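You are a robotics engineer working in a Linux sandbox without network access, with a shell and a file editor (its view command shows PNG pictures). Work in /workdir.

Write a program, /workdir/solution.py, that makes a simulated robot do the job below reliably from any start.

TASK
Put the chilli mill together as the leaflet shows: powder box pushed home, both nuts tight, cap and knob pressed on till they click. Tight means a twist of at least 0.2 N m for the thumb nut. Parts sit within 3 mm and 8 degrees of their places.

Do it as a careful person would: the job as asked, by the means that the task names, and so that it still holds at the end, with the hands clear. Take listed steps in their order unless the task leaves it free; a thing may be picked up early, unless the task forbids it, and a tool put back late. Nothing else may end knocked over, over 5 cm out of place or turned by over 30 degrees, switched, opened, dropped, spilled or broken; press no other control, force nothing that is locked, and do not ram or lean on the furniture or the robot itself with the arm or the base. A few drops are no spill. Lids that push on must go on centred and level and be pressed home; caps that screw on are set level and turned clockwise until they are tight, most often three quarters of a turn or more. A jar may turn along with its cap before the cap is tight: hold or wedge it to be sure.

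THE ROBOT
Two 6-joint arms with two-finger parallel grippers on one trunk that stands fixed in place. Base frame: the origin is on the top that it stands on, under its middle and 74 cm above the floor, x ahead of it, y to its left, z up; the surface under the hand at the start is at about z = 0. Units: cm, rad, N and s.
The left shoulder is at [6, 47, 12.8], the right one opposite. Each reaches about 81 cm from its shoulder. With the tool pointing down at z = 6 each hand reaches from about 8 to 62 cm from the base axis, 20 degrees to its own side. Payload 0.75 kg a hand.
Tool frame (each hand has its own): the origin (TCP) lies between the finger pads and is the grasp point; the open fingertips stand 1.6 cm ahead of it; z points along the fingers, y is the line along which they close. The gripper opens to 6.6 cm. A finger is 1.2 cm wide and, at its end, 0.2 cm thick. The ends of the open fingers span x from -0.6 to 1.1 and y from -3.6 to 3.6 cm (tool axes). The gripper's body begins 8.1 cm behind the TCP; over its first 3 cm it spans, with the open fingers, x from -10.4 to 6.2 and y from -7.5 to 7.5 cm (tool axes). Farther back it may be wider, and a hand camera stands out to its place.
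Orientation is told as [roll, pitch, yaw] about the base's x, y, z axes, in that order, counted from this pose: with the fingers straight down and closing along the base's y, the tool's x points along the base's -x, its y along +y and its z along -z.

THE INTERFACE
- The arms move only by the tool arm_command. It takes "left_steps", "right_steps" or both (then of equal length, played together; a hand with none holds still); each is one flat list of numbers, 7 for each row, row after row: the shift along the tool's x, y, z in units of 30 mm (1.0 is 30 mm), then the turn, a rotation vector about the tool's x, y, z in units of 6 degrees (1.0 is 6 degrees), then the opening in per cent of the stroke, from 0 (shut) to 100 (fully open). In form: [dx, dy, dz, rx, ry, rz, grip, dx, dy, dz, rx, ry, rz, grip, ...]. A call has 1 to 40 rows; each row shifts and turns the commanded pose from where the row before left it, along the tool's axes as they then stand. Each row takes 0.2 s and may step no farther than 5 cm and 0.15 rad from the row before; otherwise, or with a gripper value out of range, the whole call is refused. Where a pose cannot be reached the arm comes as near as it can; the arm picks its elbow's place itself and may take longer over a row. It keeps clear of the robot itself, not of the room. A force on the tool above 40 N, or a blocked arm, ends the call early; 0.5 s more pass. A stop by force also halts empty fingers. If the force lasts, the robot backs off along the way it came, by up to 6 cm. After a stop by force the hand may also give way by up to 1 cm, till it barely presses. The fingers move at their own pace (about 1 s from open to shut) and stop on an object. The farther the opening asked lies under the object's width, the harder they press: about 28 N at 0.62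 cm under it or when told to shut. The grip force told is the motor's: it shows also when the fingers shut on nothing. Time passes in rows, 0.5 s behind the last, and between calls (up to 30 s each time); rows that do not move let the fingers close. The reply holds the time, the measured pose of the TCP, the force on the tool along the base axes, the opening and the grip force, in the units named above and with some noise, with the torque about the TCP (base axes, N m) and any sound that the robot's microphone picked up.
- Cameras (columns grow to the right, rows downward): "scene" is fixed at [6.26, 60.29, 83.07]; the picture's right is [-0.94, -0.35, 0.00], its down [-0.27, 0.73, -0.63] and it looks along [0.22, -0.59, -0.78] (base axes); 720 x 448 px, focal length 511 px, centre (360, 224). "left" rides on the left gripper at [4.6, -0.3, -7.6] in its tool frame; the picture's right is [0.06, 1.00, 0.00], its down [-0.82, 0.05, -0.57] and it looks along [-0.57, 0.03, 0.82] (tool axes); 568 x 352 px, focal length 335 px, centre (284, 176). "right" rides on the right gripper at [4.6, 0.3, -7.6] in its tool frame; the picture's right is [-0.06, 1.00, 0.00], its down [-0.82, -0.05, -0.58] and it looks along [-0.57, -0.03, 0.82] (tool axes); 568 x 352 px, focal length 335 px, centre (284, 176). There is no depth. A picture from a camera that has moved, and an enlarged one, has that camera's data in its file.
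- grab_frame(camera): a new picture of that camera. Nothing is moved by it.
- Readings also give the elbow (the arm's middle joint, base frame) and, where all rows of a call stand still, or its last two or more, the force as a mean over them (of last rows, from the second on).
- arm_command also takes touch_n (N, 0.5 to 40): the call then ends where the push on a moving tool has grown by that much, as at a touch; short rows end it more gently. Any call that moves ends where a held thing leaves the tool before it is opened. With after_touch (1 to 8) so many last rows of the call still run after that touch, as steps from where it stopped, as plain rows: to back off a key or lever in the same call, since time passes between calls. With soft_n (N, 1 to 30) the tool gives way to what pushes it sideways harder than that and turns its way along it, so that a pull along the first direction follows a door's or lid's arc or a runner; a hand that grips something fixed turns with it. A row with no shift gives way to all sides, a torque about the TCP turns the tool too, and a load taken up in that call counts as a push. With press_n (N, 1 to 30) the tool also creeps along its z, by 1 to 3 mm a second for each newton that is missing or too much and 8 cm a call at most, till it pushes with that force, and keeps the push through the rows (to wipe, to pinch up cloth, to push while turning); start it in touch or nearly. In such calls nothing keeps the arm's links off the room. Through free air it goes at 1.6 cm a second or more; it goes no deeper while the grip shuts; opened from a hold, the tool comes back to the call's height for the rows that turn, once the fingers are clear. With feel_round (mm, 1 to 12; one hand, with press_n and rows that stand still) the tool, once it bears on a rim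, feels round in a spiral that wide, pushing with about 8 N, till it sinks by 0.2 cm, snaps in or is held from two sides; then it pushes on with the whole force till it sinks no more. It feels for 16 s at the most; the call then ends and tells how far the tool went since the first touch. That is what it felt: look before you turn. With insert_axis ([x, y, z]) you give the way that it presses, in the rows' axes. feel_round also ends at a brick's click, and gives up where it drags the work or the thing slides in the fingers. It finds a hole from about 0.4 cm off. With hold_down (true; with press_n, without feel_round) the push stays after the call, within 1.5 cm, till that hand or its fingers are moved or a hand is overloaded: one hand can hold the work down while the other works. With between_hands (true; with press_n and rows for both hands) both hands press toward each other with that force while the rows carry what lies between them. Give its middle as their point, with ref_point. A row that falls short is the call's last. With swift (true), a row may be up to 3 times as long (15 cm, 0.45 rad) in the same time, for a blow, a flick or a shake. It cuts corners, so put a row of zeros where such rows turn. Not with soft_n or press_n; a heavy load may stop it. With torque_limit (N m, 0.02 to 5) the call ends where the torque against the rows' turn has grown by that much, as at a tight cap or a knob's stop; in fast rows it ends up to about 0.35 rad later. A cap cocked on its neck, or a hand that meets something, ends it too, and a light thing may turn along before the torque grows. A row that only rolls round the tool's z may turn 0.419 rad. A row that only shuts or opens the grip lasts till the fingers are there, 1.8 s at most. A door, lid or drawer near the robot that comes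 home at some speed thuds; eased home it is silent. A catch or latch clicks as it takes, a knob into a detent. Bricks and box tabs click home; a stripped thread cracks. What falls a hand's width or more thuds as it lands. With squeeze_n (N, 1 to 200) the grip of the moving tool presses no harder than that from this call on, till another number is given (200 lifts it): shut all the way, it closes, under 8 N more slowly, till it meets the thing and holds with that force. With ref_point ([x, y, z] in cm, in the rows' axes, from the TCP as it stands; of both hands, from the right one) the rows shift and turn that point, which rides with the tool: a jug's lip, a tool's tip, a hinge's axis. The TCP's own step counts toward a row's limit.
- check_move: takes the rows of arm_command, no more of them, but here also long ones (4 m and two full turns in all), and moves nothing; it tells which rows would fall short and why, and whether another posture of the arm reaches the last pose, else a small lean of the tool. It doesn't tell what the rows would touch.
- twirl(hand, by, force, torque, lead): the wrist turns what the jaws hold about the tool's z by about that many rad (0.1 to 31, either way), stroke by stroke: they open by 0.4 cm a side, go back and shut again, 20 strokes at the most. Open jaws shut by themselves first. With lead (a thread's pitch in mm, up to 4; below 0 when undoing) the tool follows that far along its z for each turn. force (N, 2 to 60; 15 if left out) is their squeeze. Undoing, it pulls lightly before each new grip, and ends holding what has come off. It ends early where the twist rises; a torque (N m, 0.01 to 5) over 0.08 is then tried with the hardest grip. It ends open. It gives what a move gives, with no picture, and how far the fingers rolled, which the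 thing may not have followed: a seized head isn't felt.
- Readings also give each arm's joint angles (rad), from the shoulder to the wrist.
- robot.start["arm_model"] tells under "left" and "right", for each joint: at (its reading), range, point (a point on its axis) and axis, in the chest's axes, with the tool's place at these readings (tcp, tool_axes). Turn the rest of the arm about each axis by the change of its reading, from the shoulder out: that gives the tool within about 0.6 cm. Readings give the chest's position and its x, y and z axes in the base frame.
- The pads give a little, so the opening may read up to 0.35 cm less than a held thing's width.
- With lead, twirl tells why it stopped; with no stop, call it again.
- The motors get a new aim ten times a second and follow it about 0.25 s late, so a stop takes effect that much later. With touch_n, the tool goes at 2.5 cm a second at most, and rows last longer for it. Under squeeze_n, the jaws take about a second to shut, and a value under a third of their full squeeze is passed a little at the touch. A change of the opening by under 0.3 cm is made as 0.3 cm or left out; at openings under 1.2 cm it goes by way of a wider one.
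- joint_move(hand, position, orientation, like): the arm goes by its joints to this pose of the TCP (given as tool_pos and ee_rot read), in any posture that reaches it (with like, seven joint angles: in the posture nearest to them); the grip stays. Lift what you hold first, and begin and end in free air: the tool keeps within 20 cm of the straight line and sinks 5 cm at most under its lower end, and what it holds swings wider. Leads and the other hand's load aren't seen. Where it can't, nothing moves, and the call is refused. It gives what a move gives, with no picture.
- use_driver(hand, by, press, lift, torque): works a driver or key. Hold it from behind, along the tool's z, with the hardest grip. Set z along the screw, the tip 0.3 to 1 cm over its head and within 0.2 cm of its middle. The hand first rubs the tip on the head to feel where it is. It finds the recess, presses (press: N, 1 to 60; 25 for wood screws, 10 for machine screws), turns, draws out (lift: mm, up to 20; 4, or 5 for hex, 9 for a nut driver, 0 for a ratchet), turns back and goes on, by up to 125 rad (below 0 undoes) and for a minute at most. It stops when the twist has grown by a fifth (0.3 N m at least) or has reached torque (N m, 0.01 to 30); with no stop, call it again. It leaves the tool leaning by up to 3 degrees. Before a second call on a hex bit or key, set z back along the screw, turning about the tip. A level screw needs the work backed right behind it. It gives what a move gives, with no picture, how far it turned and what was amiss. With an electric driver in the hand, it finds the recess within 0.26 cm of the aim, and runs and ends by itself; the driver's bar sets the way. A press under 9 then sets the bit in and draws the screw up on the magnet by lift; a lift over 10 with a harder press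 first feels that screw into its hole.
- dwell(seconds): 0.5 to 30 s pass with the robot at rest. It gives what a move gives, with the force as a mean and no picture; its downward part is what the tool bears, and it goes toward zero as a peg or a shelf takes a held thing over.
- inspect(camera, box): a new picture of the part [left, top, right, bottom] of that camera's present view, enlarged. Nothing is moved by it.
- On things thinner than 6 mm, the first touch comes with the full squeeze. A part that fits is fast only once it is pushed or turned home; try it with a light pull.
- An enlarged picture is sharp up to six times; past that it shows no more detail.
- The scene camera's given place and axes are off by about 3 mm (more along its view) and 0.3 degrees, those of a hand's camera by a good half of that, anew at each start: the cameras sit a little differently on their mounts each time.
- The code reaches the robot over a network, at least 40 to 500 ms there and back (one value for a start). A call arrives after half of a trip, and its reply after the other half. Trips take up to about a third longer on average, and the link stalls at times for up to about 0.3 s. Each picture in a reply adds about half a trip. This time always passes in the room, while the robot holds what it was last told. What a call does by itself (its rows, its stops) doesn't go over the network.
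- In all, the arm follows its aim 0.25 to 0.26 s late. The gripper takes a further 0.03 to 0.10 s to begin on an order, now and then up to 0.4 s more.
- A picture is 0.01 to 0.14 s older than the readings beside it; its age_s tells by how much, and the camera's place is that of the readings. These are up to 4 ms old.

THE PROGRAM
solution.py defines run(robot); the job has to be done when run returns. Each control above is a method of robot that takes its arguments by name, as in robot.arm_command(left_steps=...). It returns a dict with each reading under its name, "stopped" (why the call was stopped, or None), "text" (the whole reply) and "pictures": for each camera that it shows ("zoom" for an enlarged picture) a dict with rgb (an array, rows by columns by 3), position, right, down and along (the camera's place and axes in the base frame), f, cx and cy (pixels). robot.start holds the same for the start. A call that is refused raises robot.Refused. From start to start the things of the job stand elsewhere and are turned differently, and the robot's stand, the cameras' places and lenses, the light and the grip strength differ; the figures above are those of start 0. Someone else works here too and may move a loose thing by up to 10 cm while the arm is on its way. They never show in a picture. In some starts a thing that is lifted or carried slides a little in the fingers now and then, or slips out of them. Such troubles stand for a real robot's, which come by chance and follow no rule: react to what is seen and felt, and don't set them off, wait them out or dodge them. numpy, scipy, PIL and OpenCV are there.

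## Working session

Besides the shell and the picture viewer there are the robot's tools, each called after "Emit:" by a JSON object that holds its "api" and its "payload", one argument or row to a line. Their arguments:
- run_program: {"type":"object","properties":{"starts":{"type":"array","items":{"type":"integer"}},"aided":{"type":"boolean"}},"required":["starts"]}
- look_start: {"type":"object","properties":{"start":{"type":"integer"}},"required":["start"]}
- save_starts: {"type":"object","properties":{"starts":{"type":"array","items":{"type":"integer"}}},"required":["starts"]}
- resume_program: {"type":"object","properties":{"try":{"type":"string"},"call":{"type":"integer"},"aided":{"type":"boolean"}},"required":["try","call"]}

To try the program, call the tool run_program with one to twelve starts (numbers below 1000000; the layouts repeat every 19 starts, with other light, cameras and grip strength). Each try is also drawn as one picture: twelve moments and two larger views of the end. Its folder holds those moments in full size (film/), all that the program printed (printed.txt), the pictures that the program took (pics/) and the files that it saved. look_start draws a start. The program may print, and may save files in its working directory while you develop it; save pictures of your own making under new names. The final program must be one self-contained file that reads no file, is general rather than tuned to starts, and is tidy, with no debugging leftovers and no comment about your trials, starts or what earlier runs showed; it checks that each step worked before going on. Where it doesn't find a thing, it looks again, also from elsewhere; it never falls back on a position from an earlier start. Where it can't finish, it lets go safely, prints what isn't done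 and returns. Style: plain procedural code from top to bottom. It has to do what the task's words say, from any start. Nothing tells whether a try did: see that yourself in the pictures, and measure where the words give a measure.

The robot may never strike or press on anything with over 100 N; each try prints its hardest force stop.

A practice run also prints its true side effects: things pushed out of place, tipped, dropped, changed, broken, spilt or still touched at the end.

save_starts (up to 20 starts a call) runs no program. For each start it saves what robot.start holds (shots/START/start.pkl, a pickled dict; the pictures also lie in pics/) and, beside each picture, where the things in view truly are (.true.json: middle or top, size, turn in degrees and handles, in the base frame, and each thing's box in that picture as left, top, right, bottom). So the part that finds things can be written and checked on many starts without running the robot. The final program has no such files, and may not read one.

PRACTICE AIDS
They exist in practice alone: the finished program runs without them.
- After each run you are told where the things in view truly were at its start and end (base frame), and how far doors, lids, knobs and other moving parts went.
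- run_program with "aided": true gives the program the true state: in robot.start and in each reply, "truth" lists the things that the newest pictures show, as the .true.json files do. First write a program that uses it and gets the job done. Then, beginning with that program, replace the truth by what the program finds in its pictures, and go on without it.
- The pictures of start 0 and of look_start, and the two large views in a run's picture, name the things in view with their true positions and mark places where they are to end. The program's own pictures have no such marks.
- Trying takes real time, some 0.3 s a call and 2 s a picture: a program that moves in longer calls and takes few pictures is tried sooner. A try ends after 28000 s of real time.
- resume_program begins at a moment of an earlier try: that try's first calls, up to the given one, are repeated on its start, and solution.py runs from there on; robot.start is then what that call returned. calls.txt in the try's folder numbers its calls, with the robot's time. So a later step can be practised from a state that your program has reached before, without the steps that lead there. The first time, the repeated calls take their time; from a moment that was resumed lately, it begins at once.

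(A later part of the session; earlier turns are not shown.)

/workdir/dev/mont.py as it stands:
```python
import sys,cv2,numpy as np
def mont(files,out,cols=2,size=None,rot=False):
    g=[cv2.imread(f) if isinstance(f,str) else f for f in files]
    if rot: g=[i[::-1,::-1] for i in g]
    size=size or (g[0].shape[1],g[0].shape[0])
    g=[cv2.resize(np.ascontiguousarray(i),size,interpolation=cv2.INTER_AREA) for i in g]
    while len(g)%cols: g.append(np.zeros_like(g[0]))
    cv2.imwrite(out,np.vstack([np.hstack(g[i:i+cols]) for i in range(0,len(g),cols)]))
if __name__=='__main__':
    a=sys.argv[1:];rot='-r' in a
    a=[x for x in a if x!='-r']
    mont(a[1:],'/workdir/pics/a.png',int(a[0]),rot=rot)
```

```bash
cd /workdir && cat dev/hooks.py dev/ov.py dev/src.py dev/f6.py dev/sum.sh; ls runs | tail -20; df -h /workdir | tail -1; free -m
```

```text
# ================= development hooks =================
import pickle, time, traceback, os
np.set_printoptions(precision=2,suppress=True,linewidth=200)
LOG=open('log.txt','a'); _t0=time.time(); _n=[0]
def note(*a):
    print('%4d %5.0f'%(_n[0],state['reading']['clock'] if state else 0),*a,file=LOG,flush=True)
def show(T):
    if T is None: return 'None'
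    if T[2,2]<0: return '<%.2f %.2f %.2f y%.1f t%.1f>'%(*T[:3,3],np.degrees(np.arctan2(-T[0,1],T[1,1])),np.degrees(tilt_of(T)))
    return '(%.2f %.2f %.2f y%.1f t%.1f)'%(*T[:3,3],np.degrees(yaw_of(T)),np.degrees(tilt_of(T)))
def overlay(view,items,gap=4):
    im=np.ascontiguousarray(view['rgb'][...,::-1]).copy()
    cs,_=cv2.findContours(view['covered'],cv2.RETR_LIST,cv2.CHAIN_APPROX_SIMPLE);cv2.drawContours(im,cs,-1,(255,100,0),1)
    for i,(sh,T,oth) in enumerate(items):
        e=visible_edges(view,sh,T,oth,gap=gap)
        for a in e['pixels']: im[int(a[1]),int(a[0])]=[(0,255,0),(255,255,0),(255,0,255),(0,255,255)][i%4]
    return im
TRUTH={};NUTS=[]
NAMES={'mill':'chilli mill','box':'powder box','spindle':'burr spindle','ring':'ring burr','hopper':'brass hopper','bar':'red bridge bar','nut':'thumb nut','spacer':'white spacer','crank':'black crank','cap':'domed cap','knob':'wooden crank knob','stand':'burr spindle'}
class Spy:
    def __init__(s,r): s.r=r; s.start=r.start; s.Refused=r.Refused; s.keep(r.start)
    def keep(s,o):
        n=[t for t in o.get('truth',[]) if t['name']=='thumb nut']
        if n: NUTS[:]=n
        for t in o.get('truth',[]): TRUTH[t['name']]=dict(t,n=_n[0])
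    def __getattr__(s,k):
        def f(**a):
            _n[0]+=1
            o=getattr(s.r,k)(**a); s.keep(o)
            ex=[l[:400].replace('the commanded pose','cp').replace('the force on the tool','force') for l in o['text'].split('\n') if l and not l.startswith(('clock','left_','right_','chest','taken','left joints','right joints','stops so far')) and 'times; it has' not in l]
            if (o['stopped'] or ex) and 'torque grew' not in str(ex): note('   !',k,{x:(np.round(y,2).tolist() if not isinstance(y,str) else y) for x,y in a.items() if 'steps' not in x},[e[:110] for e in ex],repr(o['stopped'])[:60])
            return o
        return f
def truth(n):
    n=kind_of(n);t=TRUTH.get(NAMES.get(n,n))
    if n=='nut': return [(t['centre'],t['yaw'],t['tilt']) for t in NUTS]
    return t and (t['centre'],t['yaw'],t['tilt'],t['foot_top_z'],'@%d'%t['n'])
def rel(n):
    m=TRUTH.get('chilli mill');n=kind_of(n)
    ts=NUTS if n=='nut' else [TRUTH.get(NAMES[n])]
    if not m or not ts or not ts[0]: return ''
    M=inverse(frame(m['centre'][:2]+[0],yaw=np.radians(m['yaw'])))
    return 'REL '+' '.join('%s y%d t%d z%s'%(carry(M,t['centre'])[:2],wrap(t['yaw']-m['yaw'],360),t['tilt'],t['foot_top_z']) for t in ts)
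_fit=fit;_hv=hand_view;LAST=[]
def flush(keep=0):
    while len(LAST)>keep:
        v=LAST.pop(0);cv2.imwrite('o%04d.jpg'%v['n'],overlay(dict(v,camera=np.eye(4)),v['items'][-4:]),[1,92])
def hand_view(h,p):
    flush(2);v=_hv(h,p);v['n']=_n[0];v['items']=[];LAST.append(v)
    pickle.dump(({k:v[k] for k in ('camera','tool','hand','white','covered')},{k:p[k] for k in ('rgb','f','cx','cy')},dict(TRUTH),state['arms'][h]['held'],dict(state['fitted']),mill_place(),state['arms'][h]['width']),open('v%04d.pkl'%_n[0],'wb'))
    return v
def fit(views,shape,guess,doubt,others=lambda v:()):
    f=_fit(views,shape,guess,doubt,others);f['moved']=twist_between(guess,f['pose'])
    for v in views:
        C=inverse(v['camera']);v['last']=f
        v['items']=[i for i in v['items'] if i[0][0] is not shape[0]]+[(shape,C@f['pose'],[(s,C@T) for s,T in others(v)])]
    return f
_sm=sight_mill
def sight_mill(view,learning=True):
    p=_sm(view,learning);f=view.get('last')
    if learning or view.get('sur',9)>2: note('  mill',view['hand'][0],'%.2f %d s%.1f'%(f['share'],f['count'],view.get('sur',0)),f['moved'][:3],show(p),TRUTH and truth('mill')[:2] if 'chilli mill' in TRUTH else '')
    return p
def save(tag):
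    keep={k:v for k,v in state.items() if k not in('robot','reading')}
    pickle.dump((keep,_n[0],TRUTH),open('state_%s.pkl'%tag,'wb'));note('SAVED',tag)
def restore(robot,path):
    keep,n,T=pickle.load(open(path,'rb'));state.clear();state.update(keep,robot=robot);state.setdefault('clicks',0);state.setdefault('pops',0);state.setdefault('watcher',None);state.setdefault('touches',{});_n[0]=n;TRUTH.update(T);take_reading(robot.start)

def inm(T): return show(inverse(mill_place())@T) if T is not None else None
_an=anchor
def anchor(view):
    c=view['camera'].copy();r=_an(view);f=view['last'];view['an']='%.2f/%d'%(f['share'],f['count']);return r
_me=measure;MEAS=[]
def measure(views,name,guess,doubt):
    f=_me(views,name,guess,doubt);MEAS.append('%.2f/%d %s'%(f['share'],f['count'],inm(f['pose'])));MEAS[:]=MEAS[-2:];f['views']=views;VIEWS[:]=views
    if not GAUGING[0]: note('  meas',name,inm(guess),'->',MEAS[-1],rel(name),' '.join(v['hand'][0]+v.get('an','') for v in views))
    return f
_ga=gauge;GAUGING=[0];VIEWS=[]
def gauge(h):
    b=inm(held_pose(h));n=state['arms'][h]['held']['name'];GAUGING[0]=1
    r=_ga(h);GAUGING[0]=0;note('  gauge',n,b,'->',*MEAS,rel(n),' '.join(v['hand'][0]+v.get('an','') for v in VIEWS));return r
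def st(tag,h):
    note(tag,inm(held_pose(h)) if state['arms'][h]['held'] else inm(tool(h)),state['reading'].get(h+'_mean force',state['reading'][h+'_force']),state['arms'][h]['width'])
_fm=fit_mill
def fit_mill(view,slack=0.):
    f=_fm(view,slack);view['sur']=f['surprise'];return f
_pl=play;TRACE=[0]
def play(h,path,*a,**k):
    q0=state['arms'][h]['joints'];r=_pl(h,path,*a,**k)
    if TRACE[0] and len(path):
        A=state['arms'][h];M=mill_place()[:3,:3];t=twist_between(forward(h,path[-1]+joint_offsets(h))[0],tool(h))
        note('      .',inm(held_pose(h) if A['held'] else tool(h)),'e',t[:3]@M,'A' if np.all(k.get('allow',1)==1) else 'f','dq',((path[-1]-q0)*1000).round().astype(int)[1:5],'miss',((A['joints']-path[-1])*1000).round().astype(int)[1:5],'lag',(A['lag']*1000).round().astype(int)[1:3],r[h+'_force'][2])
    return r
_bg=best_grip
def best_grip(h,name,P,pts,failed):
    g,s,c=_bg(h,name,P,pts,failed)
    if failed!=(): note('  grip',name,show(P),truth(name),show(P@g),'cost %.1f crowd %.1f'%(c,crowding(P@g,PARTS[kind_of(name)]['width']+1.6,pts)))
    return g,s,c
_sa=seen_at
def seen_at(v,k,g,a,b,tilt=None):
    P=_sa(v,k,g,a,b,tilt);note('    seen',k,show(v['last']['pose']),'%.2f'%rating(v,k,v['last']),'' if P is not None else 'NOT THERE');return P
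_gr=grasp
def grasp(h,name,P,g,w):
    r=_gr(h,name,P,g,w);note('  grasp',name,w,r,state['arms'][h]['width']);return r
_en=enter
def enter(h,seat,mouth,*a,**k):
    n=_n[0];r=_en(h,seat,mouth,*a,**k);st('  enter %.2f %s in %d calls'%(mouth,r,_n[0]-n),h);return r
_lo=lower
def lower(h,*a):
    _lo(h,*a);st('  lowered',h)
_ro=roll
def roll(h,a,o,**k):
    r=_ro(h,a,o,**k)
    if o==0: ROLLS.append('%.2f:%.2f%s'%(a,r[h+'_moment'][2],'S' if r['stopped'] else '')+('/%d'%r[h+'_finger_force'] if ROLLS and ROLLS[-1][:4]!='0.04' else '')+(' z%.1f'%tool(h)[2,3] if a>.1 else ''))
    return r
ROLLS=[];_sd=screw_down
def screw_down(h,name,seat):
    ROLLS.clear();r=_sd(h,name,seat);note('  screw','%.2f'%r,' '.join(ROLLS));return r
def nutyaw(h):
    if not TRUTH: return
    state['robot'].grab_frame(camera=h)
    if NUTS:
        t=min(NUTS,key=lambda t:np.linalg.norm(np.array(t['centre'])-tool(h)[:3,3]));ROLLS.append('{%d m%d}'%(t['yaw'],TRUTH['chilli mill']['yaw']))
_ti=tighten
def tighten(h):
    nutyaw(h);r=_ti(h);nutyaw(h);return r
_sq=squeeze_knob
def squeeze_knob(h,seat):
    TRACE[0]=1;r=_sq(h,seat);TRACE[0]=0;note('  squeeze',r,rel('cap'),rel('knob'));return r
_sf=set_fingers
def set_fingers(h,o,**k):
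    if TRACE[0]: note('    fingers',state['arms'][h]['width'],state['reading'][h+'_finger_force'],state['reading'][h+'_force'])
    return _sf(h,o,**k)
_ta=take_again
def take_again(*a):
    note('  AGAIN');return _ta(*a)
_lf=lift_off
def lift_off(*a):
    note('  LIFTOFF');return _lf(*a)
_sb=start_box
def start_box(h):
    r=_sb(h);note('  start_box',r);return r
_ds=do_step
def do_step(name,*a):
    try: _ds(name,*a)
    finally: note('==',name,rel(name)[:60] if 'nut' not in name else rel(name))
    save(name.replace(' ','_'))
_pb=put_back
def put_back(h):
    if 'Trouble' in traceback.format_exc(): note('TROUBLE',traceback.format_exc().strip().split('\n')[-1])
    _pb(h)
_run=run
def run(robot):
    try: _run(Spy(robot))
    except Exception: note(traceback.format_exc());print('CRASH')
    flush()
import sys,glob,os
from mont import mont
# ov.py [run] n1 n2 ... : montage of overlays
a=sys.argv[1:];d=sorted(glob.glob('/workdir/runs/*'))[-1]
if a and '_' in a[0]: d='/workdir/runs/'+a.pop(0)
fs=[d+'/o%04d.jpg'%int(x) for x in a] if a else sorted(glob.glob(d+'/o*.jpg'))[-9:]
print([os.path.basename(f) for f in fs]);mont(fs,'/workdir/pics/a.png',3 if len(fs)>4 else 2,rot=True)
import glob,pickle,sys
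for _f in sorted(glob.glob('/workdir/src/*.py')): exec(compile(open(_f).read(),_f,'exec'))
np.set_printoptions(precision=2,suppress=True,linewidth=200)
np.seterr(all='ignore')
from mont import mont
def campose(p): return frame(p['position'],square_up(np.stack([p['right'],p['down'],p['along']],1)))
def overlay(view,items,k=1,gap=3):
    im=cv2.resize(np.ascontiguousarray(view['rgb'][...,::-1]),None,fx=k,fy=k,interpolation=cv2.INTER_CUBIC)
    cs,_=cv2.findContours(view['covered'],cv2.RETR_LIST,cv2.CHAIN_APPROX_SIMPLE);cv2.drawContours(im,[c*k for c in cs],-1,(255,100,0),1)
    for i,(sh,T) in enumerate(items):
        e=visible_edges(view,sh,T,[it for j,it in enumerate(items) if j!=i],gap=gap)
        for a in e['pixels']: im[int(a[1]*k),int(a[0]*k)]=[(0,255,0),(255,255,0),(255,0,255),(0,255,255)][i%4]
    return im
def lv(run,n):
    import glob
    d=glob.glob('/workdir/runs/%s*'%run)[0]
    k,p,T,held,fitted,M,w=pickle.load(open('%s/v%04d.pkl'%(d,n),'rb'))
    v=make_view(p,k['camera']);v.update(k,truth=T,held=held,fitted=fitted,mill=M,width=w);return v
def show(T):
    return '(%.2f %.2f %.2f y%.1f t%.1f)'%(*T[:3,3],np.degrees(yaw_of(T)),np.degrees(tilt_of(T)))
def refine(make,p0,vp,doubt,rounds=4,prior=.15):
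    """fit shape parameters p (dict) over views [(view,pose,others)]"""
    p=dict(p0);keys=list(p);vp=[list(x) for x in vp]
    for r in range(rounds):
        N=np.eye(len(keys))/prior**2;b=-N@np.array([p[k]-p0[k] for k in keys]);sh=make(p);shares=[]
        for x in vp:
            v,P=x[0],x[1];oth=x[2] if len(x)>2 else ()
            f=fit([v],sh,P,doubt,lambda v:oth);P=x[1]=f['pose'];shares.append(f['share'])
            e=visible_edges(v,sh,P,oth,gap=3);miss,cl=snap(v,e,5 if r<2 else 3)
            A=np.einsum('ni,nij->nj',e['normals'],pixel_motion(v,e['points'],P[:3,3]));B=[]
            near=carry(inverse(P),v['camera'][:3,3]);loc=carry(inverse(P),e['points'])
            from scipy.spatial import cKDTree
            def cloud(s): 
                q=[edges_of(so,near,.01) for so in s if so['weight']>0];return np.vstack([a for a,_ in q]),np.vstack([a for _,a in q])
            for k in keys:
                c,t=cloud(make({**p,k:p[k]+.02}));i=cKDTree(c).query(loc)[1];d=c[i]-loc;d-=t[i]*(d*t[i]).sum(1)[:,None]
                B.append(((project(v,carry(P,loc+d))-e['pixels'])*e['normals']).sum(1)/.02)
            B=np.array(B).T;w=e['weights']*cl/(1+(miss/(2.5 if r<2 else 1))**2)**2
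            H=np.linalg.inv(A.T@(w[:,None]*A)+np.linalg.inv(doubt));AB=A.T@(w[:,None]*B)
            N+=B.T@(w[:,None]*B)-AB.T@H@AB;b+=B.T@(w*miss)-AB.T@H@(A.T@(w*miss))
        d=np.linalg.solve(N,b)
        for k,x in zip(keys,d): p[k]+=x
    sd=np.sqrt(np.diag(np.linalg.inv(N)))
    print(' '.join('%s=%.3f(%.3f)'%(k,p[k],s) for k,s in zip(keys,sd)),np.array(shares))
    return p,vp
from src import *
def pair(run,n):
    vs=[]
    for m in (n-1,n):
        v=lv(run,m);M=v['mill'];sh=SHAPES['mill']+[s for k,T in v['fitted'].items() if k!='box' or 'ring' in v['fitted'] or 1 for s in placed(SHAPES[kind_of(k)],T)]
        f=fit([v],sh,M,spread(.3,.012));v['camera']=inverse(f['pose'])@v['camera'];vs.append(v)
    return vs,[(SHAPES['mill']+[s for k,T in v['fitted'].items() if k!='box' for s in placed(SHAPES[kind_of(k)],T)],np.eye(4))]
if __name__=='__main__':
  for run,n in (('049_start4',167),('049_start13',99),('049_start14',94),('049_start0',132),('049_start8',268)):
    vs,o=pair(run,n)
    for d in (spread(.2,.025),spread((.05,.5,.02),(.004,.004,.01))):
        f=fit(vs,SHAPES['box'],SEATS['box'],d,lambda v:o);print(run,show(f['pose']),'%.2f'%f['share'],end=' | ')
    print()
  for run,n in (('049_start14',175),('049_start4',255),('049_start13',179)):
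    vs,o=pair(run,n)
    for d in (spread(.2,.025),spread((.25,.25,.6),(.13,.13,.1))):
        f=fit(vs,SHAPES['ring'],SEATS['ring'],d,lambda v:o);print(run,show(f['pose']),'%.2f'%f['share'],end=' | ')
    print()
#!/bin/bash
# sum.sh RUN : troubles of each try
cd /workdir; for d in $(ls -dv runs/$1_*); do echo "$d $(tail -1 $d/printed.txt | cut -c1-120) [$(tail -1 $d/log.txt | cut -c1-10)]"; grep -E "TROUBLE|Traceback|Error|AGAIN|LIFTOFF|start_box False|grasp .* (False|None)|  ! |squeeze" $d/log.txt | grep -v -E "force changed by as much|'heard: snap'\]" | sed 's/arm_command //; s/; cp is now.*//' | cut -c1-${2:-130} | head -${3:-14}; done
049_start2
049_start3
049_start4
049_start6
049_start8
049_start9
050_start29
051_start29
052_start0
052_start1
052_start11
052_start12
052_start14
052_start15
052_start17
052_start18
052_start2
052_start3
052_start5
052_start7
/dev/vda        252G  5.8G   76G   8% /
               total        used        free      shared  buff/cache   available
Mem:            3984         357        3110          13         750        3627
Swap:              0           0           0
```

```bash
cd /workdir && cat src/60_finding.py; sed -n '/== hopper/,$p' runs/052_start11/log.txt | cut -c1-260 | head -70
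```

```text
# ---------------------------------------------------------------- finding things

SIDE = {"left": 1, "right": -1}
HIGH = 24.0                                 # at this height the empty fingers clear everything on the table
STANCES = ((0, 7), (0.25, 11), (0.45, 16))  # for a look at the mill: the hand's lean, and how far it stands back

# How each thing is sought: the height of its foot, the yaws to try, and the least rating that counts as found.
SOUGHT = {
    "mill": (0.0, np.arange(18) * np.pi / 18, 1.1),
    "tray": (0.0, np.radians(np.arange(-12, 13, 4)), 1.3),
    "box": (TRAY_FLOOR, np.arange(24) * np.pi / 12, 1.0),
    "stand": (TRAY_FLOOR + 0.4, np.arange(6) * np.pi / 12, 1.6),
    "ring": (TRAY_FLOOR, [0], 1.0),
    "hopper": (TRAY_FLOOR, [0], 1.0),
    "bar": (1.2, np.arange(18) * np.pi / 18, 1.35),
    "nut": (TRAY_FLOOR, [0], 1.4),
    "spacer": (TRAY_FLOOR, [0], 1.0),
    "crank": (0.9, np.arange(24) * np.pi / 12, 1.1),
    "cap": (TRAY_FLOOR, [0], 0.5),
    "knob": (TRAY_FLOOR, [0], 1.8),
}


def kind_of(name):
    return name.split()[-1]


def on_bench(points):
    """Where loose things may lie: within reach, and short of the leaflet with its pictures of them."""
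    x, y = points[..., 0], np.abs(points[..., 1])
    return (x > 4) & (y < 60) & (x < np.where(y > 24, 60, 50))


def clear_of_mill(points):
    return on_bench(points) & (np.abs(carry(inverse(mill_place()), points)[..., :2]) > (7.5, 6.5)).any(-1)


def park(hand):
    travel(hand, hand_pose((20, SIDE[hand] * 33, 27), 0.0), HIGH, opening=STROKE)


def make_room(hand):
    if np.linalg.norm(tool(hand)[:2, 3] - mill_place()[:2, 3]) < 24:
        park(hand)


def lookout(hand, x, y):
    """Look down on the table round a point, from high up."""
    pose = hand_pose((x - 12, y, 30), 0.0)
    while posture(hand, pose) is None:
        shoulder = state["arms"][hand]["shoulder"]
        away = np.linalg.norm(pose[:2, 3] - shoulder[:2])
        pose = shifted(pose, np.sign(30 - away) * heading(bearing_from(hand, pose[:3, 3])))
        pose = hand_pose(pose[:3, 3], np.arctan2(y - pose[1, 3], x - pose[0, 3]))
    travel(hand, pose, HIGH, opening=STROKE)
    return look(hand)


def learn_white(view):
    """Take the camera's colour cast from the tray that fills most of this view."""
    pixels = np.argwhere(view["covered"][::4, ::4] == 0)[:, ::-1] * 4
    spots = on_level(view, pixels, TRAY_FLOOR)
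    column, row = pixels[(spots[:, 0] < 45) & (np.abs(np.abs(spots[:, 1]) - 28) < 17)].T
    tones = view["tones"][row, column]
    view["white"] = np.median(tones[tones[:, 0] > np.percentile(tones[:, 0], 90) - 0.35], axis=0)
    state["arms"][view["hand"]]["white"] = view["white"]


def rating(view, kind, found, others=()):
    shape = SHAPES[kind]
    return (likeness(view, shape, found["pose"], others) + found["share"]) * paint_share(view, shape, PAINTS[kind], found["pose"])


def pose_doubt(kind, shift, height, tilt=None):
    tilt = tilt or {"crank": 0.18, "bar": 0.03}.get(kind, 0.012)
    return spread((shift, shift, height), (tilt, tilt, 0.1 if len(SOUGHT[kind][1]) > 1 else 0.001))


def spot(view, kind, allowed=clear_of_mill, height=0.3, tilt=None):
    """The pose of the best thing of this kind in the view, or None."""
    level, yaws, best = SOUGHT[kind]
    pose = None
    for guess in scan(view, SHAPES[kind], PAINTS[kind], frame(level * UP), yaws, allowed, 4):
        found = fit([view], SHAPES[kind], guess, pose_doubt(kind, 0.4 + height / 2, height, tilt))
        if rating(view, kind, found) > best:
            best, pose = rating(view, kind, found), found["pose"]
    return pose


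def hand_shape(width):
    steps = ((0.9, 0.8, -0.5, 1.5), (1.3, 2.2, -3.0, -0.5), (1.8, 4.0, -8.1, -3.0))
    return [block((-10.4, -7.5, -16), (6.2, 7.5, -8.1), BLACK)] + [
        block((-wide, side * width / 2, back), (wide + 0.2, side * (width / 2 + thick), front), BLACK)
        for wide, thick, back, front in steps for side in (-1, 1)]


def built(but=None):
    """The mill with the parts that are on it, as one shape."""
    return SHAPES["mill"] + [solid for name, seat in state["fitted"].items() if name != but
                             for solid in placed(SHAPES[kind_of(name)], seat)]


def in_the_way(view, but=None):
    """What may hide something in this view: the other hand, and the parts that are held."""
    hand = other(view["hand"])
    solids = [(hand_shape(state["arms"][hand]["width"]), tool(hand))]
    for holder, arm in state["arms"].items():
        if arm["held"] and arm["held"]["name"] != but:
            solids.append((SHAPES[kind_of(arm["held"]["name"])], tool(holder) @ arm["held"]["pose"]))
    return solids


def fit_mill(view, slack=0.0):
    """Fit the mill near where it is taken to be; tells too how far off that is, in standard deviations."""
    rows, noise = seeming_motion(view)
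    doubt = rows @ state["doubt"] @ rows.T + 2 * noise
    found = fit([view], built(), mill_place(), doubt + spread((slack, slack, 0), (0, 0, slack / 10)), in_the_way)
    miss = twist_between(mill_place(), found["pose"])
    return dict(found, surprise=np.sqrt(miss @ np.linalg.solve(doubt + 2 * found["doubt"], miss)))


def sight_mill(view, learning=True):
    """The mill's pose as this view shows it, or None. It is sought farther off if it isn't where it was."""
    known = mill_place()
    for slack in (0.4, 1.8, None):
        if slack is None:
            pose = spot(view, "mill", on_bench, 1.0, 0.04)
            if pose is None:
                return None
            set_mill_place(pose @ frame(yaw=np.pi * (abs(wrap(yaw_of(pose) - yaw_of(known))) > np.pi / 2)), 1.0, 0.05)
        found = fit_mill(view, slack or 0.4)
        if found["share"] > (0.5 if found["surprise"] > 3 else 0.42) and found["count"] > 20:
            if found["surprise"] > 3:
                set_mill_place(mill_place(), 0.7 + (slack or 0), 0.1)
            return learn(view, found) if learning or found["surprise"] > 3 else found["pose"]
    set_mill_place(known, 1.0, 0.05)
    return None


def view_mill(hand, yaw, stances):
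    """Look at the mill with the camera facing about that way; tells the view and the mill's pose in it."""
    centre = mill_place()[:3, 3]
    inward = -heading(bearing_from(hand, centre))
    for lean, back, nearer in [(lean, back, nearer) for nearer in range(0, 16, 3) for lean, back in stances]:
        pose = hand_pose(centre + (24 - 6 * lean) * UP - back * heading(yaw) + nearer * inward, yaw, lean)
        if posture(hand, pose) is not None and pose[0, 3] > 9:
            travel(hand, pose, HIGH)
            view = look(hand)
            return view, sight_mill(view)
    return None, None


def label_shows(view, mill):
    """Whether the face at the mill's -y bears the light label; None if the view doesn't show that face."""
    across, up = np.meshgrid(np.linspace(-1, 1, 16), np.linspace(0, 1, 4))
    lightness = []
    for x, z, percentile in ((3.2 * across, 5.6 + up, 70), (4.2 * np.sign(across) + 1.8 * across, 3 + 3 * up, 50)):
        points = carry(mill, np.dstack([x, 0 * x + FACE_Y, z]).reshape(-1, 3))
        pixels = project(view, points)
        seen = in_sight(view, pixels)
        if unit(points.mean(0) - view["camera"][:3, 3]) @ mill[:3, 1] < 0.3 or seen.mean() < 0.35:
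            return None
        lightness.append(np.percentile(sample(view["tones"], pixels[None, seen])[0, :, 0], percentile))
    return bool(lightness[0] - lightness[1] > 0.47)


def study_mill(hand):
    """Find the mill, calibrate this hand on it from several sides, and tell its front from its back if they show."""
    for x, y in ((32, 3 * SIDE[hand]), (36, -6 * SIDE[hand]), (22, 0), (32, 12 * SIDE[hand]), (44, 0)):
        if sight_mill(lookout(hand, x, y)) is not None:
            break
    else:
        raise Trouble("the mill was not found")
    toward = bearing_from(hand, mill_place()[:3, 3]) + 0.5 * SIDE[hand]
    square = toward + np.clip(wrap(yaw_of(mill_place()) + np.pi / 2 - toward, np.pi), -1.0, 1.0)
    for yaw, stances in ((square, STANCES[::-1]), (square + (0.9 if square < toward else -0.9), STANCES)):
        view, mill = view_mill(hand, yaw, stances)
        for half_turn in (0, np.pi) if mill is not None else ():
            label = label_shows(view, mill @ frame(yaw=half_turn))
            if label is not None and "front known" not in state:
                state["mean"][-1] += half_turn + np.pi * (not label)
                state["front known"] = True


def study_tray(hand):
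    """Find the hand's tray and keep a view that is centred on it."""
    for x, y in ((33, mill_place()[1, 3] + 29 * SIDE[hand]), (33, 22 * SIDE[hand]), (33, 36 * SIDE[hand])):
        view = lookout(hand, x, y)
        tray = spot(view, "tray", lambda points: SIDE[hand] * points[:, 1] > 8)
        if tray is not None:
            state["things"][hand + " tray"] = tray
            return
    raise Trouble("the %s tray was not found" % hand)


def survey():
    for hand in HANDS:
        hand_view(hand, state["robot"].start["pictures"][hand])
    set_mill_place(frame((32, 0, 0)), 0.1, 0.01)
    for hand in HANDS[::-1]:
        learn_white(lookout(hand, 32, 32 * SIDE[hand]))
    for hand in HANDS:
        study_mill(hand)
        study_tray(hand)
    for hand in HANDS:
        if "front known" not in state:
            make_room(other(hand))
            study_mill(hand)
    insist("front known" in state, "the mill's front was not told from its back")


def watch(hand, point, yaw, distance, leans=(0.0, 0.2, 0.4, 0.6)):
    """Aim the hand's camera at a point from that far off, facing `yaw`, with the first lean that is within reach."""
    for lean in leans:
        pose = hand_pose(point, yaw, lean) @ frame((0.47 * distance - 4.6, 0, 7.6 - 0.88 * distance))
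        if posture(hand, pose) is not None:
            travel(hand, pose, HIGH, opening=STROKE)
            return True
    return False


def search_for(hand, kind):
    """Look over the hand's side of the table for a part, first round its tray; tells the view and the part's pose."""
    x, y = state["things"][hand + " tray"][:2, 3]
    for dx, dy in ((1, 0), (8, -9), (8, 9), (-9, -9), (-9, 9), (16, 0), (0, -20), (0, 20), (-16, 0)):
        view = lookout(hand, x + dx, np.clip(y + dy * SIDE[hand], -52, 52))
        pose = spot(view, kind)
        if pose is not None:
            return view, pose
    raise Trouble("the %s was not found" % kind)


 259   362 == hopper REL [ 0.11 -0.09] y-14 t0 z[8.5, 13.3]
 259   362 SAVED hopper
 262   372   mill l 0.60 185 s1.3 [-0.18 -0.33  0.14] (17.91 -0.56 0.06 y175.7 t0.3) ([17.8, -0.6, 7.9], 175.0)
 264   374   grip bar (40.78 -30.54 1.02 y89.7 t0.8) ([40.0, -31.0, 1.6], -90.0, 0, [1.2, 1.9], '@264') <40.79 -30.34 2.12 y89.7 t0.8> cost 0.3 crowd 0.0
 266   380     seen bar (40.62 -30.74 1.42 y90.4 t3.3) 2.12 
 268   382     seen bar (40.59 -30.76 1.36 y90.3 t6.2) 2.15 
 277   394   grasp bar 2.4 True 2.37
 282   404   mill l 0.59 218 s3.0 [-0.15  0.13  0.19] (17.91 -0.29 0.19 y175.8 t0.9) ([17.8, -0.4, 8.0], 175.0)
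 283   404   gauge bar (-0.05 -0.17 20.04 y179.7 t0.5) -> 0.50/109 (-0.05 0.02 19.95 y179.6 t0.5) 0.70/154 (-0.03 0.08 19.97 y179.4 t6.1) REL [ 0.01 -0.1 ] y0 t7 z[19.7, 20.9] l0.58/212 r0.73/59
 285   406   mill l 0.60 221 s2.9 [-0.13  0.16  0.19] (17.93 -0.27 0.19 y175.8 t0.8) ([17.8, -0.3, 8.0], 175.0)
 286   406   gauge bar (-0.14 0.08 19.85 y179.8 t0.8) -> 0.66/144 (-0.04 0.17 19.89 y-179.9 t0.5) 0.67/152 (-0.04 0.19 19.89 y-179.7 t1.0) REL [ 0. -0.] y1 t1 z[19.9, 20.6] l0.59/218 r0.71/61
 297   433   enter 5.75 False in 11 calls (-0.03 -0.01 19.44 y-179.9 t0.2) [0.1, -3.8, 4.3] 2.37
 297   433   LIFTOFF
 301   497   mill l 0.59 218 s2.0 [-0.15  0.06  0.11] (17.92 -0.36 0.11 y175.8 t0.7) ([17.8, -0.5, 7.9], 175.0)
 302   497   gauge bar (-0.02 -0.12 20.27 y-179.8 t0.8) -> 0.73/160 (-0.02 -0.27 20.46 y-179.6 t0.9) 0.76/177 (-0.02 -0.29 20.47 y-180.0 t1.3) REL [ 0.04 -0.5 ] y1 t1 z[20.3, 21.2] l0.59/218 r0.73/64
 304   500   mill l 0.55 204 s2.0 [-0.14  0.07  0.11] (17.92 -0.35 0.11 y175.8 t0.7) ([17.8, -0.5, 7.9], 175.0)
 305   500   gauge bar (0.00 -0.25 20.41 y-179.9 t0.3) -> 0.68/151 (0.04 -0.25 20.45 y179.7 t0.5) 0.71/162 (0.05 -0.25 20.45 y179.7 t0.5) REL [ 0.04 -0.5 ] y1 t1 z[20.3, 21.1] l0.55/203 r0.71/60
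 312   510   enter 5.75 True in 7 calls (-0.03 0.06 19.17 y179.9 t0.4) [3.5, 8.6, 5.1] 2.37
 316   515   enter 4.35 True in 4 calls (0.04 0.05 17.81 y-179.8 t0.8) [2.1, 4.3, 6.7] 2.37
 322   522   enter 2.75 True in 6 calls (0.01 0.34 15.90 y-180.0 t2.3) [-3.2, -18.2, 6.6] 2.37
 328   538   enter 1.85 True in 6 calls (0.04 0.11 14.88 y-179.2 t1.9) [-0.3, -10.2, 10.8] 2.35
 330   542   lowered (0.02 0.06 14.66 y-179.1 t0.4) [0.9, -10.4, 33.8] 2.33
 331   542   mill l 0.45 114 s2.2 [-0.09  0.2   0.18] (17.97 -0.22 0.18 y175.8 t0.4) ([17.8, -0.2, 8.0], 175.0)
 332   542   gauge bar (0.02 0.06 14.66 y-179.1 t0.4) -> 0.17/18 (0.07 -0.06 14.36 y-179.0 t1.0) 0.84/89 (-0.10 0.07 15.04 y-178.1 t11.2) REL [-0.12  0.19] y4 t10 z[13.8, 16.8] l0.43/111
 332   542   LIFTOFF
 337   550   gauge bar (0.02 -0.15 20.64 y-178.1 t11.4) -> 0.27/57 (0.34 -0.09 20.50 y-178.8 t12.6) 0.86/178 (0.03 -0.15 20.71 y179.5 t16.4) REL [ 0.02 -0.2 ] y1 t16 z[18.8, 23.3] l0.41/153 r0.64/55
 339   555   mill l 0.56 108 s2.1 [-0.37 -1.02  0.17] None ([17.8, -0.4, 7.9], 175.0)
 340   555   gauge bar (0.21 -0.02 20.41 y-179.6 t0.7) -> 0.72/144 (0.31 -0.09 20.49 y-179.3 t0.5) 0.73/147 (0.33 -0.09 20.49 y-179.2 t0.4) REL [ 0.32 -0.17] y1 t1 z[20.4, 21.1] l0.41/150 r0.62/54
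 348   567   enter 5.75 True in 8 calls (0.06 -0.02 19.34 y180.0 t0.5) [-0.8, -8.6, -4.0] 2.33
 352   572   enter 4.35 True in 4 calls (-0.02 0.03 17.92 y-179.8 t0.8) [0.4, 2.7, 2.1] 2.33
 357   578   enter 2.75 True in 5 calls (0.01 -0.02 16.31 y179.9 t0.6) [0.8, 3.5, 2.1] 2.33
 360   581   enter 1.85 True in 3 calls (0.01 0.03 15.31 y-179.8 t0.6) [0.6, 3.1, 3.3] 2.33
 362   585   lowered (-0.01 -0.11 14.61 y-179.7 t1.2) [-1.8, -1.9, 12.8] 2.12
 364   585   gauge bar (-0.01 -0.11 14.61 y-179.7 t1.2) -> 0.26/26 (-0.10 -0.21 14.39 y-179.8 t1.3) 0.88/90 (0.00 -0.07 14.86 y178.8 t7.6) REL [ 0.12 -0.19] y3 t10 z[13.7, 16.6] l0.46/113
 364   585   LIFTOFF
 367   591    ! arm_command {} ['stopped in row 8 (right hand): the arm was blocked; cp is now the measured one'] 'stopped in row 8 (right hand): the arm was blocked; the com
 369   596   mill l 0.23 56 s10.2 [ 0.06 -1.04  0.14] None ([17.6, -0.6, 7.9], 171.0)
 370   596   gauge bar (0.13 -0.07 20.13 y-179.7 t0.8) -> 0.51/45 (-0.00 -0.37 20.51 y-178.4 t0.5) 0.84/81 (-0.20 -0.36 20.04 y-177.1 t9.6) REL [ 0.06 -0.4 ] y7 t12 z[18.5, 22.1] r0.44/34
 372   600   mill l 0.21 51 s10.1 [ 0.28 -0.47  0.67] None ([17.6, -0.6, 7.9], 171.0)
 373   600   gauge bar (-0.04 0.15 20.27 y-179.7 t0.8) -> 0.77/75 (0.02 0.08 20.30 y-179.7 t0.8) 0.83/79 (0.03 0.07 20.31 y-179.7 t1.6) REL [0.2  0.03] y5 t3 z[19.9, 21.3] r0.48/42
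 377   608   enter 5.75 True in 4 calls (-0.05 -0.00 19.21 y179.9 t0.3) [1.1, 2.3, 1.7] 2.21
 381   613   enter 4.35 True in 4 calls (0.01 -0.00 17.70 y179.8 t0.7) [1.3, 3.8, 1.8] 2.21
 385   618   enter 2.75 True in 4 calls (0.03 0.04 16.15 y-179.8 t0.8) [2.2, 4.4, 2.0] 2.21
 392   638   enter 1.85 True in 7 calls (-0.06 0.01 15.48 y179.6 t0.1) [1.0, 3.2, 11.6] 2.1
 394   641   lowered (-0.02 -0.04 13.82 y-179.9 t0.4) [2.3, 7.6, 15.6] 1.78
 395   641   mill l 0.51 123 s9.5 [-0.3  -0.14  0.1 ] (17.90 -0.54 0.07 y171.1 t0.5) ([17.6, -0.6, 7.9], 171.0)
 396   641   gauge bar (-0.02 -0.04 13.82 y-179.9 t0.4) -> 0.17/17 (-0.02 -0.12 13.89 y-175.2 t0.7) 0.76/77 (0.15 -0.02 15.83 y-175.9 t3.3) REL [ 0.11 -0.08] y5 t4 z[15.6, 16.6] l0.50/120
 402   651   mill l 0.48 169 s2.2 [-0.2   0.07  0.1 ] (17.88 -0.46 0.10 y170.9 t0.8) ([17.6, -0.6, 7.9], 171.0)
 403   651   meas bar (0.00 0.00 13.85 y180.0 t0.0) -> 0.40/49 (0.02 0.32 14.48 y-179.2 t1.8) REL [0.1  0.02] y5 t0 z[15.7, 16.4] l0.48/168
 403   651   meas bar (0.00 0.00 13.85 y180.0 t0.0) -> 0.84/114 (0.16 0.09 15.80 y-178.3 t1.7) REL [0.1  0.02] y5 t0 z[15.7, 16.4] l0.48/168
 404   651   mill l 0.49 172 s2.1 [-0.19  0.07  0.1 ] (17.88 -0.45 0.10 y171.0 t0.7) ([17.6, -0.6, 7.9], 171.0)
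 405   651   meas bar (0.00 0.00 13.85 y180.0 t0.0) -> 0.39/48 (0.03 0.29 14.49 y-179.1 t1.9) REL [0.1  0.02] y5 t0 z[15.7, 16.4] l0.48/169
 405   651   meas bar (0.00 0.00 13.85 y180.0 t0.0) -> 0.87/118 (0.17 0.08 15.81 y-177.0 t1.1) REL [0.1  0.02] y5 t0 z[15.7, 16.4] l0.48/169
 405   651   AGAIN
 414   665 TROUBLE <run_path>.Trouble: the bar is not in its place
 435   702 TROUBLE <run_path>.Trouble: the bar was not found
 453   733 TROUBLE <run_path>.Trouble: the bar was not found
 471   764 TROUBLE <run_path>.Trouble: the bar was not found
 471   764 == bar REL [ 0.11 -0.08] y5 t0 z[15.7, 16.4]
```

```bash
cd /workdir && sed -n '/== crank/,/== cap/p' runs/052_start1/log.txt | cut -c1-240 | head -90
```

```text
 667   973 == crank REL [0.06 3.45] y89 t3 z[16.1, 19.3]
 667   973 SAVED crank
 669   979   grip cap (25.65 -36.02 0.39 y-0.0 t0.0) ([24.4, -36.1, 1.4], -89.0, 0, [0.4, 2.4], '@669') <25.84 -35.94 2.44 y22.5 t0.0> cost 0.0 crowd 0.0
 671   982     seen cap (25.60 -36.17 0.35 y-0.0 t0.0) 0.48 
 673   984     seen cap (25.49 -36.02 0.40 y-0.0 t0.1) 0.59 
 685   999   grasp cap 1.8 True 1.58
 690  1006   gauge cap (0.04 -0.11 20.54 y157.7 t0.6) -> 0.21/4 (0.02 -0.16 20.58 y157.8 t0.6) 0.39/7 (-0.48 -0.14 21.27 y157.8 t2.1) REL [ 0.13 -0.18] y68 t1 z[20.7, 22.7] l0.70/369 r0.63/170
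 692  1006   gauge cap (0.06 -0.13 20.56 y157.8 t0.6) -> 0.38/8 (0.04 -0.14 20.56 y157.8 t0.6) 0.44/7 (-0.44 -0.16 21.32 y157.8 t0.9) REL [ 0.15 -0.28] y68 t1 z[20.7, 22.7] l0.70/369 r0.63/171
 692  1006 TROUBLE <run_path>.Trouble: the cap is not seen in the hand
 692  1006   LIFTOFF
 704  1030   grip cap (25.55 -36.06 0.43 y-0.0 t0.0) ([24.5, -36.1, 1.4], -91.0, 0, [0.4, 2.4], '@704') <25.74 -35.98 2.48 y22.5 t0.0> cost 0.0 crowd 0.0
 706  1033     seen cap (25.50 -36.26 0.49 y-0.0 t0.0) 0.61 
 708  1035     seen cap (25.40 -36.05 0.58 y-0.0 t0.0) 0.80 
 720  1050   grasp cap 1.8 True 1.55
 725  1056   gauge cap (-0.04 0.03 20.60 y157.8 t0.4) -> 0.32/5 (-0.28 0.05 20.80 y157.8 t0.4) 0.33/8 (-1.07 0.06 20.94 y157.9 t6.8) REL [-0.18 -0.13] y68 t1 z[20.7, 22.7] l0.70/371 r0.63/172
 727  1056   gauge cap (-0.03 0.02 20.62 y157.8 t0.3) -> 0.37/5 (-0.28 0.06 20.82 y157.8 t0.3) 0.49/11 (-1.09 0.10 20.94 y157.9 t6.9) REL [-0.18 -0.13] y68 t1 z[20.7, 22.7] l0.70/369 r0.62/170
 731  1062   gauge cap (0.10 -0.02 19.99 y157.2 t0.7) -> 0.54/11 (0.10 -0.02 20.02 y157.2 t0.7) 0.35/12 (0.03 -0.04 19.00 y157.2 t2.9) REL [ 0.84 -0.17] y67 t7 z[19.8, 22.0] l0.71/366 r0.60/147
 738  1083   enter 1.45 False in 7 calls (-0.15 0.00 19.71 y157.5 t1.6) [-1.4, -3.6, -0.2] 1.55
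 738  1083   LIFTOFF
 742  1087   gauge cap (-0.06 0.02 20.08 y157.6 t1.1) -> 0.56/14 (-0.08 -0.01 20.12 y157.6 t1.0) 0.63/18 (-0.13 -0.02 19.97 y157.8 t1.3) REL [ 0.72 -0.09] y67 t7 z[19.9, 22.1] l0.70/365 r0.59/160
 745  1089   gauge cap (-0.07 -0.01 20.16 y157.5 t0.6) -> 0.53/12 (-0.06 -0.00 20.20 y157.5 t0.6) 0.26/9 (-0.56 -0.06 18.58 y157.5 t1.9) REL [ 0.72 -0.09] y67 t6 z[20.0, 22.2] l0.71/367 r0.61/162
 755  1114   enter 1.45 False in 10 calls (0.08 0.01 19.49 y157.8 t0.1) [-1.0, 0.4, 13.6] 1.55
 755  1114   LIFTOFF
 761  1119   gauge cap (-0.11 -0.18 20.08 y157.9 t0.5) -> 0.40/9 (0.07 -0.13 20.05 y157.9 t0.5) 0.45/15 (-0.04 -0.21 19.06 y157.9 t2.5) REL [ 0.66 -0.3 ] y67 t4 z[20.0, 22.1] l0.71/360 r0.59/166
 763  1119   gauge cap (-0.12 -0.17 20.10 y157.9 t0.5) -> 0.43/10 (0.03 -0.09 20.05 y157.9 t0.4) 0.46/15 (-0.02 -0.20 19.10 y157.9 t0.2) REL [ 0.67 -0.4 ] y67 t4 z[20.0, 22.2] l0.71/361 r0.60/171
 763  1119 TROUBLE <run_path>.Trouble: the cap is not seen in the hand
 763  1119   LIFTOFF
 775  1144   grip cap (24.92 -36.24 0.40 y-0.0 t0.0) ([23.9, -36.2, 1.4], -91.0, 0, [0.4, 2.4], '@775') <25.11 -36.16 2.45 y22.5 t0.0> cost 0.0 crowd 0.0
 777  1147     seen cap (24.93 -36.47 0.41 y0.0 t0.0) 0.62 
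 779  1149     seen cap (24.91 -36.19 0.43 y-0.0 t0.0) 0.64 
 787  1159   grasp cap 1.8 True 1.58
 792  1165   gauge cap (-0.20 0.08 20.63 y157.8 t0.3) -> 0.62/12 (-0.13 0.05 20.72 y157.8 t0.3) 0.37/8 (-0.85 -0.02 21.04 y157.7 t0.9) REL [-0.2  -0.03] y68 t0 z[20.6, 22.6] l0.69/360 r0.64/182
 796  1170   gauge cap (0.01 -0.10 20.29 y157.8 t0.4) -> 0.53/9 (-0.06 -0.07 20.30 y157.8 t0.5) 0.42/6 (-0.42 -0.06 21.07 y157.9 t1.7) REL [-0.07 -0.21] y68 t1 z[20.2, 22.2] l0.68/351 r0.64/180
 798  1170   gauge cap (-0.01 -0.07 20.27 y157.8 t0.5) -> 0.52/9 (-0.04 -0.05 20.27 y157.9 t0.6) 0.43/6 (-0.39 -0.02 21.07 y157.9 t2.1) REL [-0.07 -0.21] y68 t1 z[20.1, 22.1] l0.67/344 r0.66/186
 798  1170 TROUBLE <run_path>.Trouble: the cap is not seen in the hand
 798  1170   LIFTOFF
 819  1206   grip cap (25.02 -36.24 0.49 y-0.0 t0.0) ([24.0, -36.2, 1.4], -91.0, 0, [0.4, 2.4], '@819') <25.20 -36.16 2.54 y22.5 t0.0> cost 0.0 crowd 0.0
 821  1210     seen cap (25.13 -36.36 0.55 y0.0 t0.0) 0.51 
 823  1212     seen cap (24.94 -36.17 0.59 y-0.0 t0.0) 0.79 
 835  1225   grasp cap 1.8 True 1.58
 840  1231   gauge cap (0.05 -0.17 20.55 y157.4 t0.5) -> 0.57/12 (-0.11 -0.20 20.68 y157.5 t0.5) 0.52/12 (-0.88 -0.15 20.93 y157.4 t3.4) REL [-0.15 -0.33] y67 t1 z[20.6, 22.6] l0.67/349 r0.65/180
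 844  1235   gauge cap (0.05 -0.03 20.22 y157.7 t1.1) -> 0.45/6 (0.00 0.00 20.22 y157.7 t1.3) 0.36/6 (-0.40 -0.10 21.07 y157.7 t1.3) REL [ 0.02 -0.1 ] y67 t2 z[20.0, 22.1] l0.69/353 r0.66/184
 846  1235   gauge cap (0.06 0.01 20.18 y157.7 t1.3) -> 0.41/5 (0.03 0.01 20.21 y157.7 t1.3) 0.93/15 (0.13 0.03 20.22 y157.6 t4.9) REL [ 0.02 -0.1 ] y67 t2 z[20.0, 22.1] l0.69/354 r0.65/181
 850  1243   enter 1.45 True in 4 calls (0.02 0.03 19.10 y157.4 t0.1) [3.7, 13.2, 4.3] 1.58
 852  1246   lowered (0.01 0.02 18.54 y157.4 t0.2) [2.1, 10.7, 1.8] 1.58
 854  1246   gauge cap (0.01 0.02 18.54 y157.4 t0.2) -> 0.87/12 (0.00 0.03 18.61 y157.5 t0.1) 0.84/16 (-0.03 0.04 18.51 y157.5 t1.8) REL [0. 0.] y67 t5 z[18.3, 20.5] l0.75/348 r0.63/156
 860  1254   meas cap (0.00 0.00 18.55 y157.5 t0.0) -> 0.66/36 (-0.06 0.05 18.45 y157.5 t0.3) REL [-0.1  -0.02] y65 t0 z[18.3, 20.3] l0.67/363 r0.65/219
 860  1254   meas cap (0.00 0.00 18.55 y157.5 t0.0) -> 0.66/36 (-0.05 0.04 18.44 y157.5 t1.2) REL [-0.1  -0.02] y65 t0 z[18.3, 20.3] l0.67/363 r0.65/219
 883  1281    ! arm_command {} ['heard: snap'] None
 889  1289   meas cap (0.00 0.00 18.15 y157.5 t0.0) -> 0.66/39 (-0.03 0.07 18.34 y157.5 t0.0) REL [0. 0.] y65 t0 z[18.2, 20.2] l0.72/378 r0.70/281
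 889  1289   meas cap (0.00 0.00 18.15 y157.5 t0.0) -> 0.67/39 (-0.03 0.07 18.34 y157.5 t0.3) REL [0. 0.] y65 t0 z[18.2, 20.2] l0.72/378 r0.70/281
 889  1289 == cap REL [0. 0.] y65 t0 z[18.2, 20.2]
```

```bash
cd /workdir/dev && python3 ov.py 052_start1 689 690 724 725 730 731 795 796 845 && cat mont.py
```

```text
['o0689.jpg', 'o0690.jpg', 'o0724.jpg', 'o0725.jpg', 'o0730.jpg', 'o0731.jpg', 'o0795.jpg', 'o0796.jpg', 'o0845.jpg']
import sys,cv2,numpy as np
def mont(files,out,cols=2,size=None,rot=False):
    g=[cv2.imread(f) if isinstance(f,str) else f for f in files]
    if rot: g=[i[::-1,::-1] for i in g]
    size=size or (g[0].shape[1],g[0].shape[0])
    g=[cv2.resize(np.ascontiguousarray(i),size,interpolation=cv2.INTER_AREA) for i in g]
    while len(g)%cols: g.append(np.zeros_like(g[0]))
    cv2.imwrite(out,np.vstack([np.hstack(g[i:i+cols]) for i in range(0,len(g),cols)]))
if __name__=='__main__':
    a=sys.argv[1:];rot='-r' in a
    a=[x for x in a if x!='-r']
    mont(a[1:],'/workdir/pics/a.png',int(a[0]),rot=rot)
```

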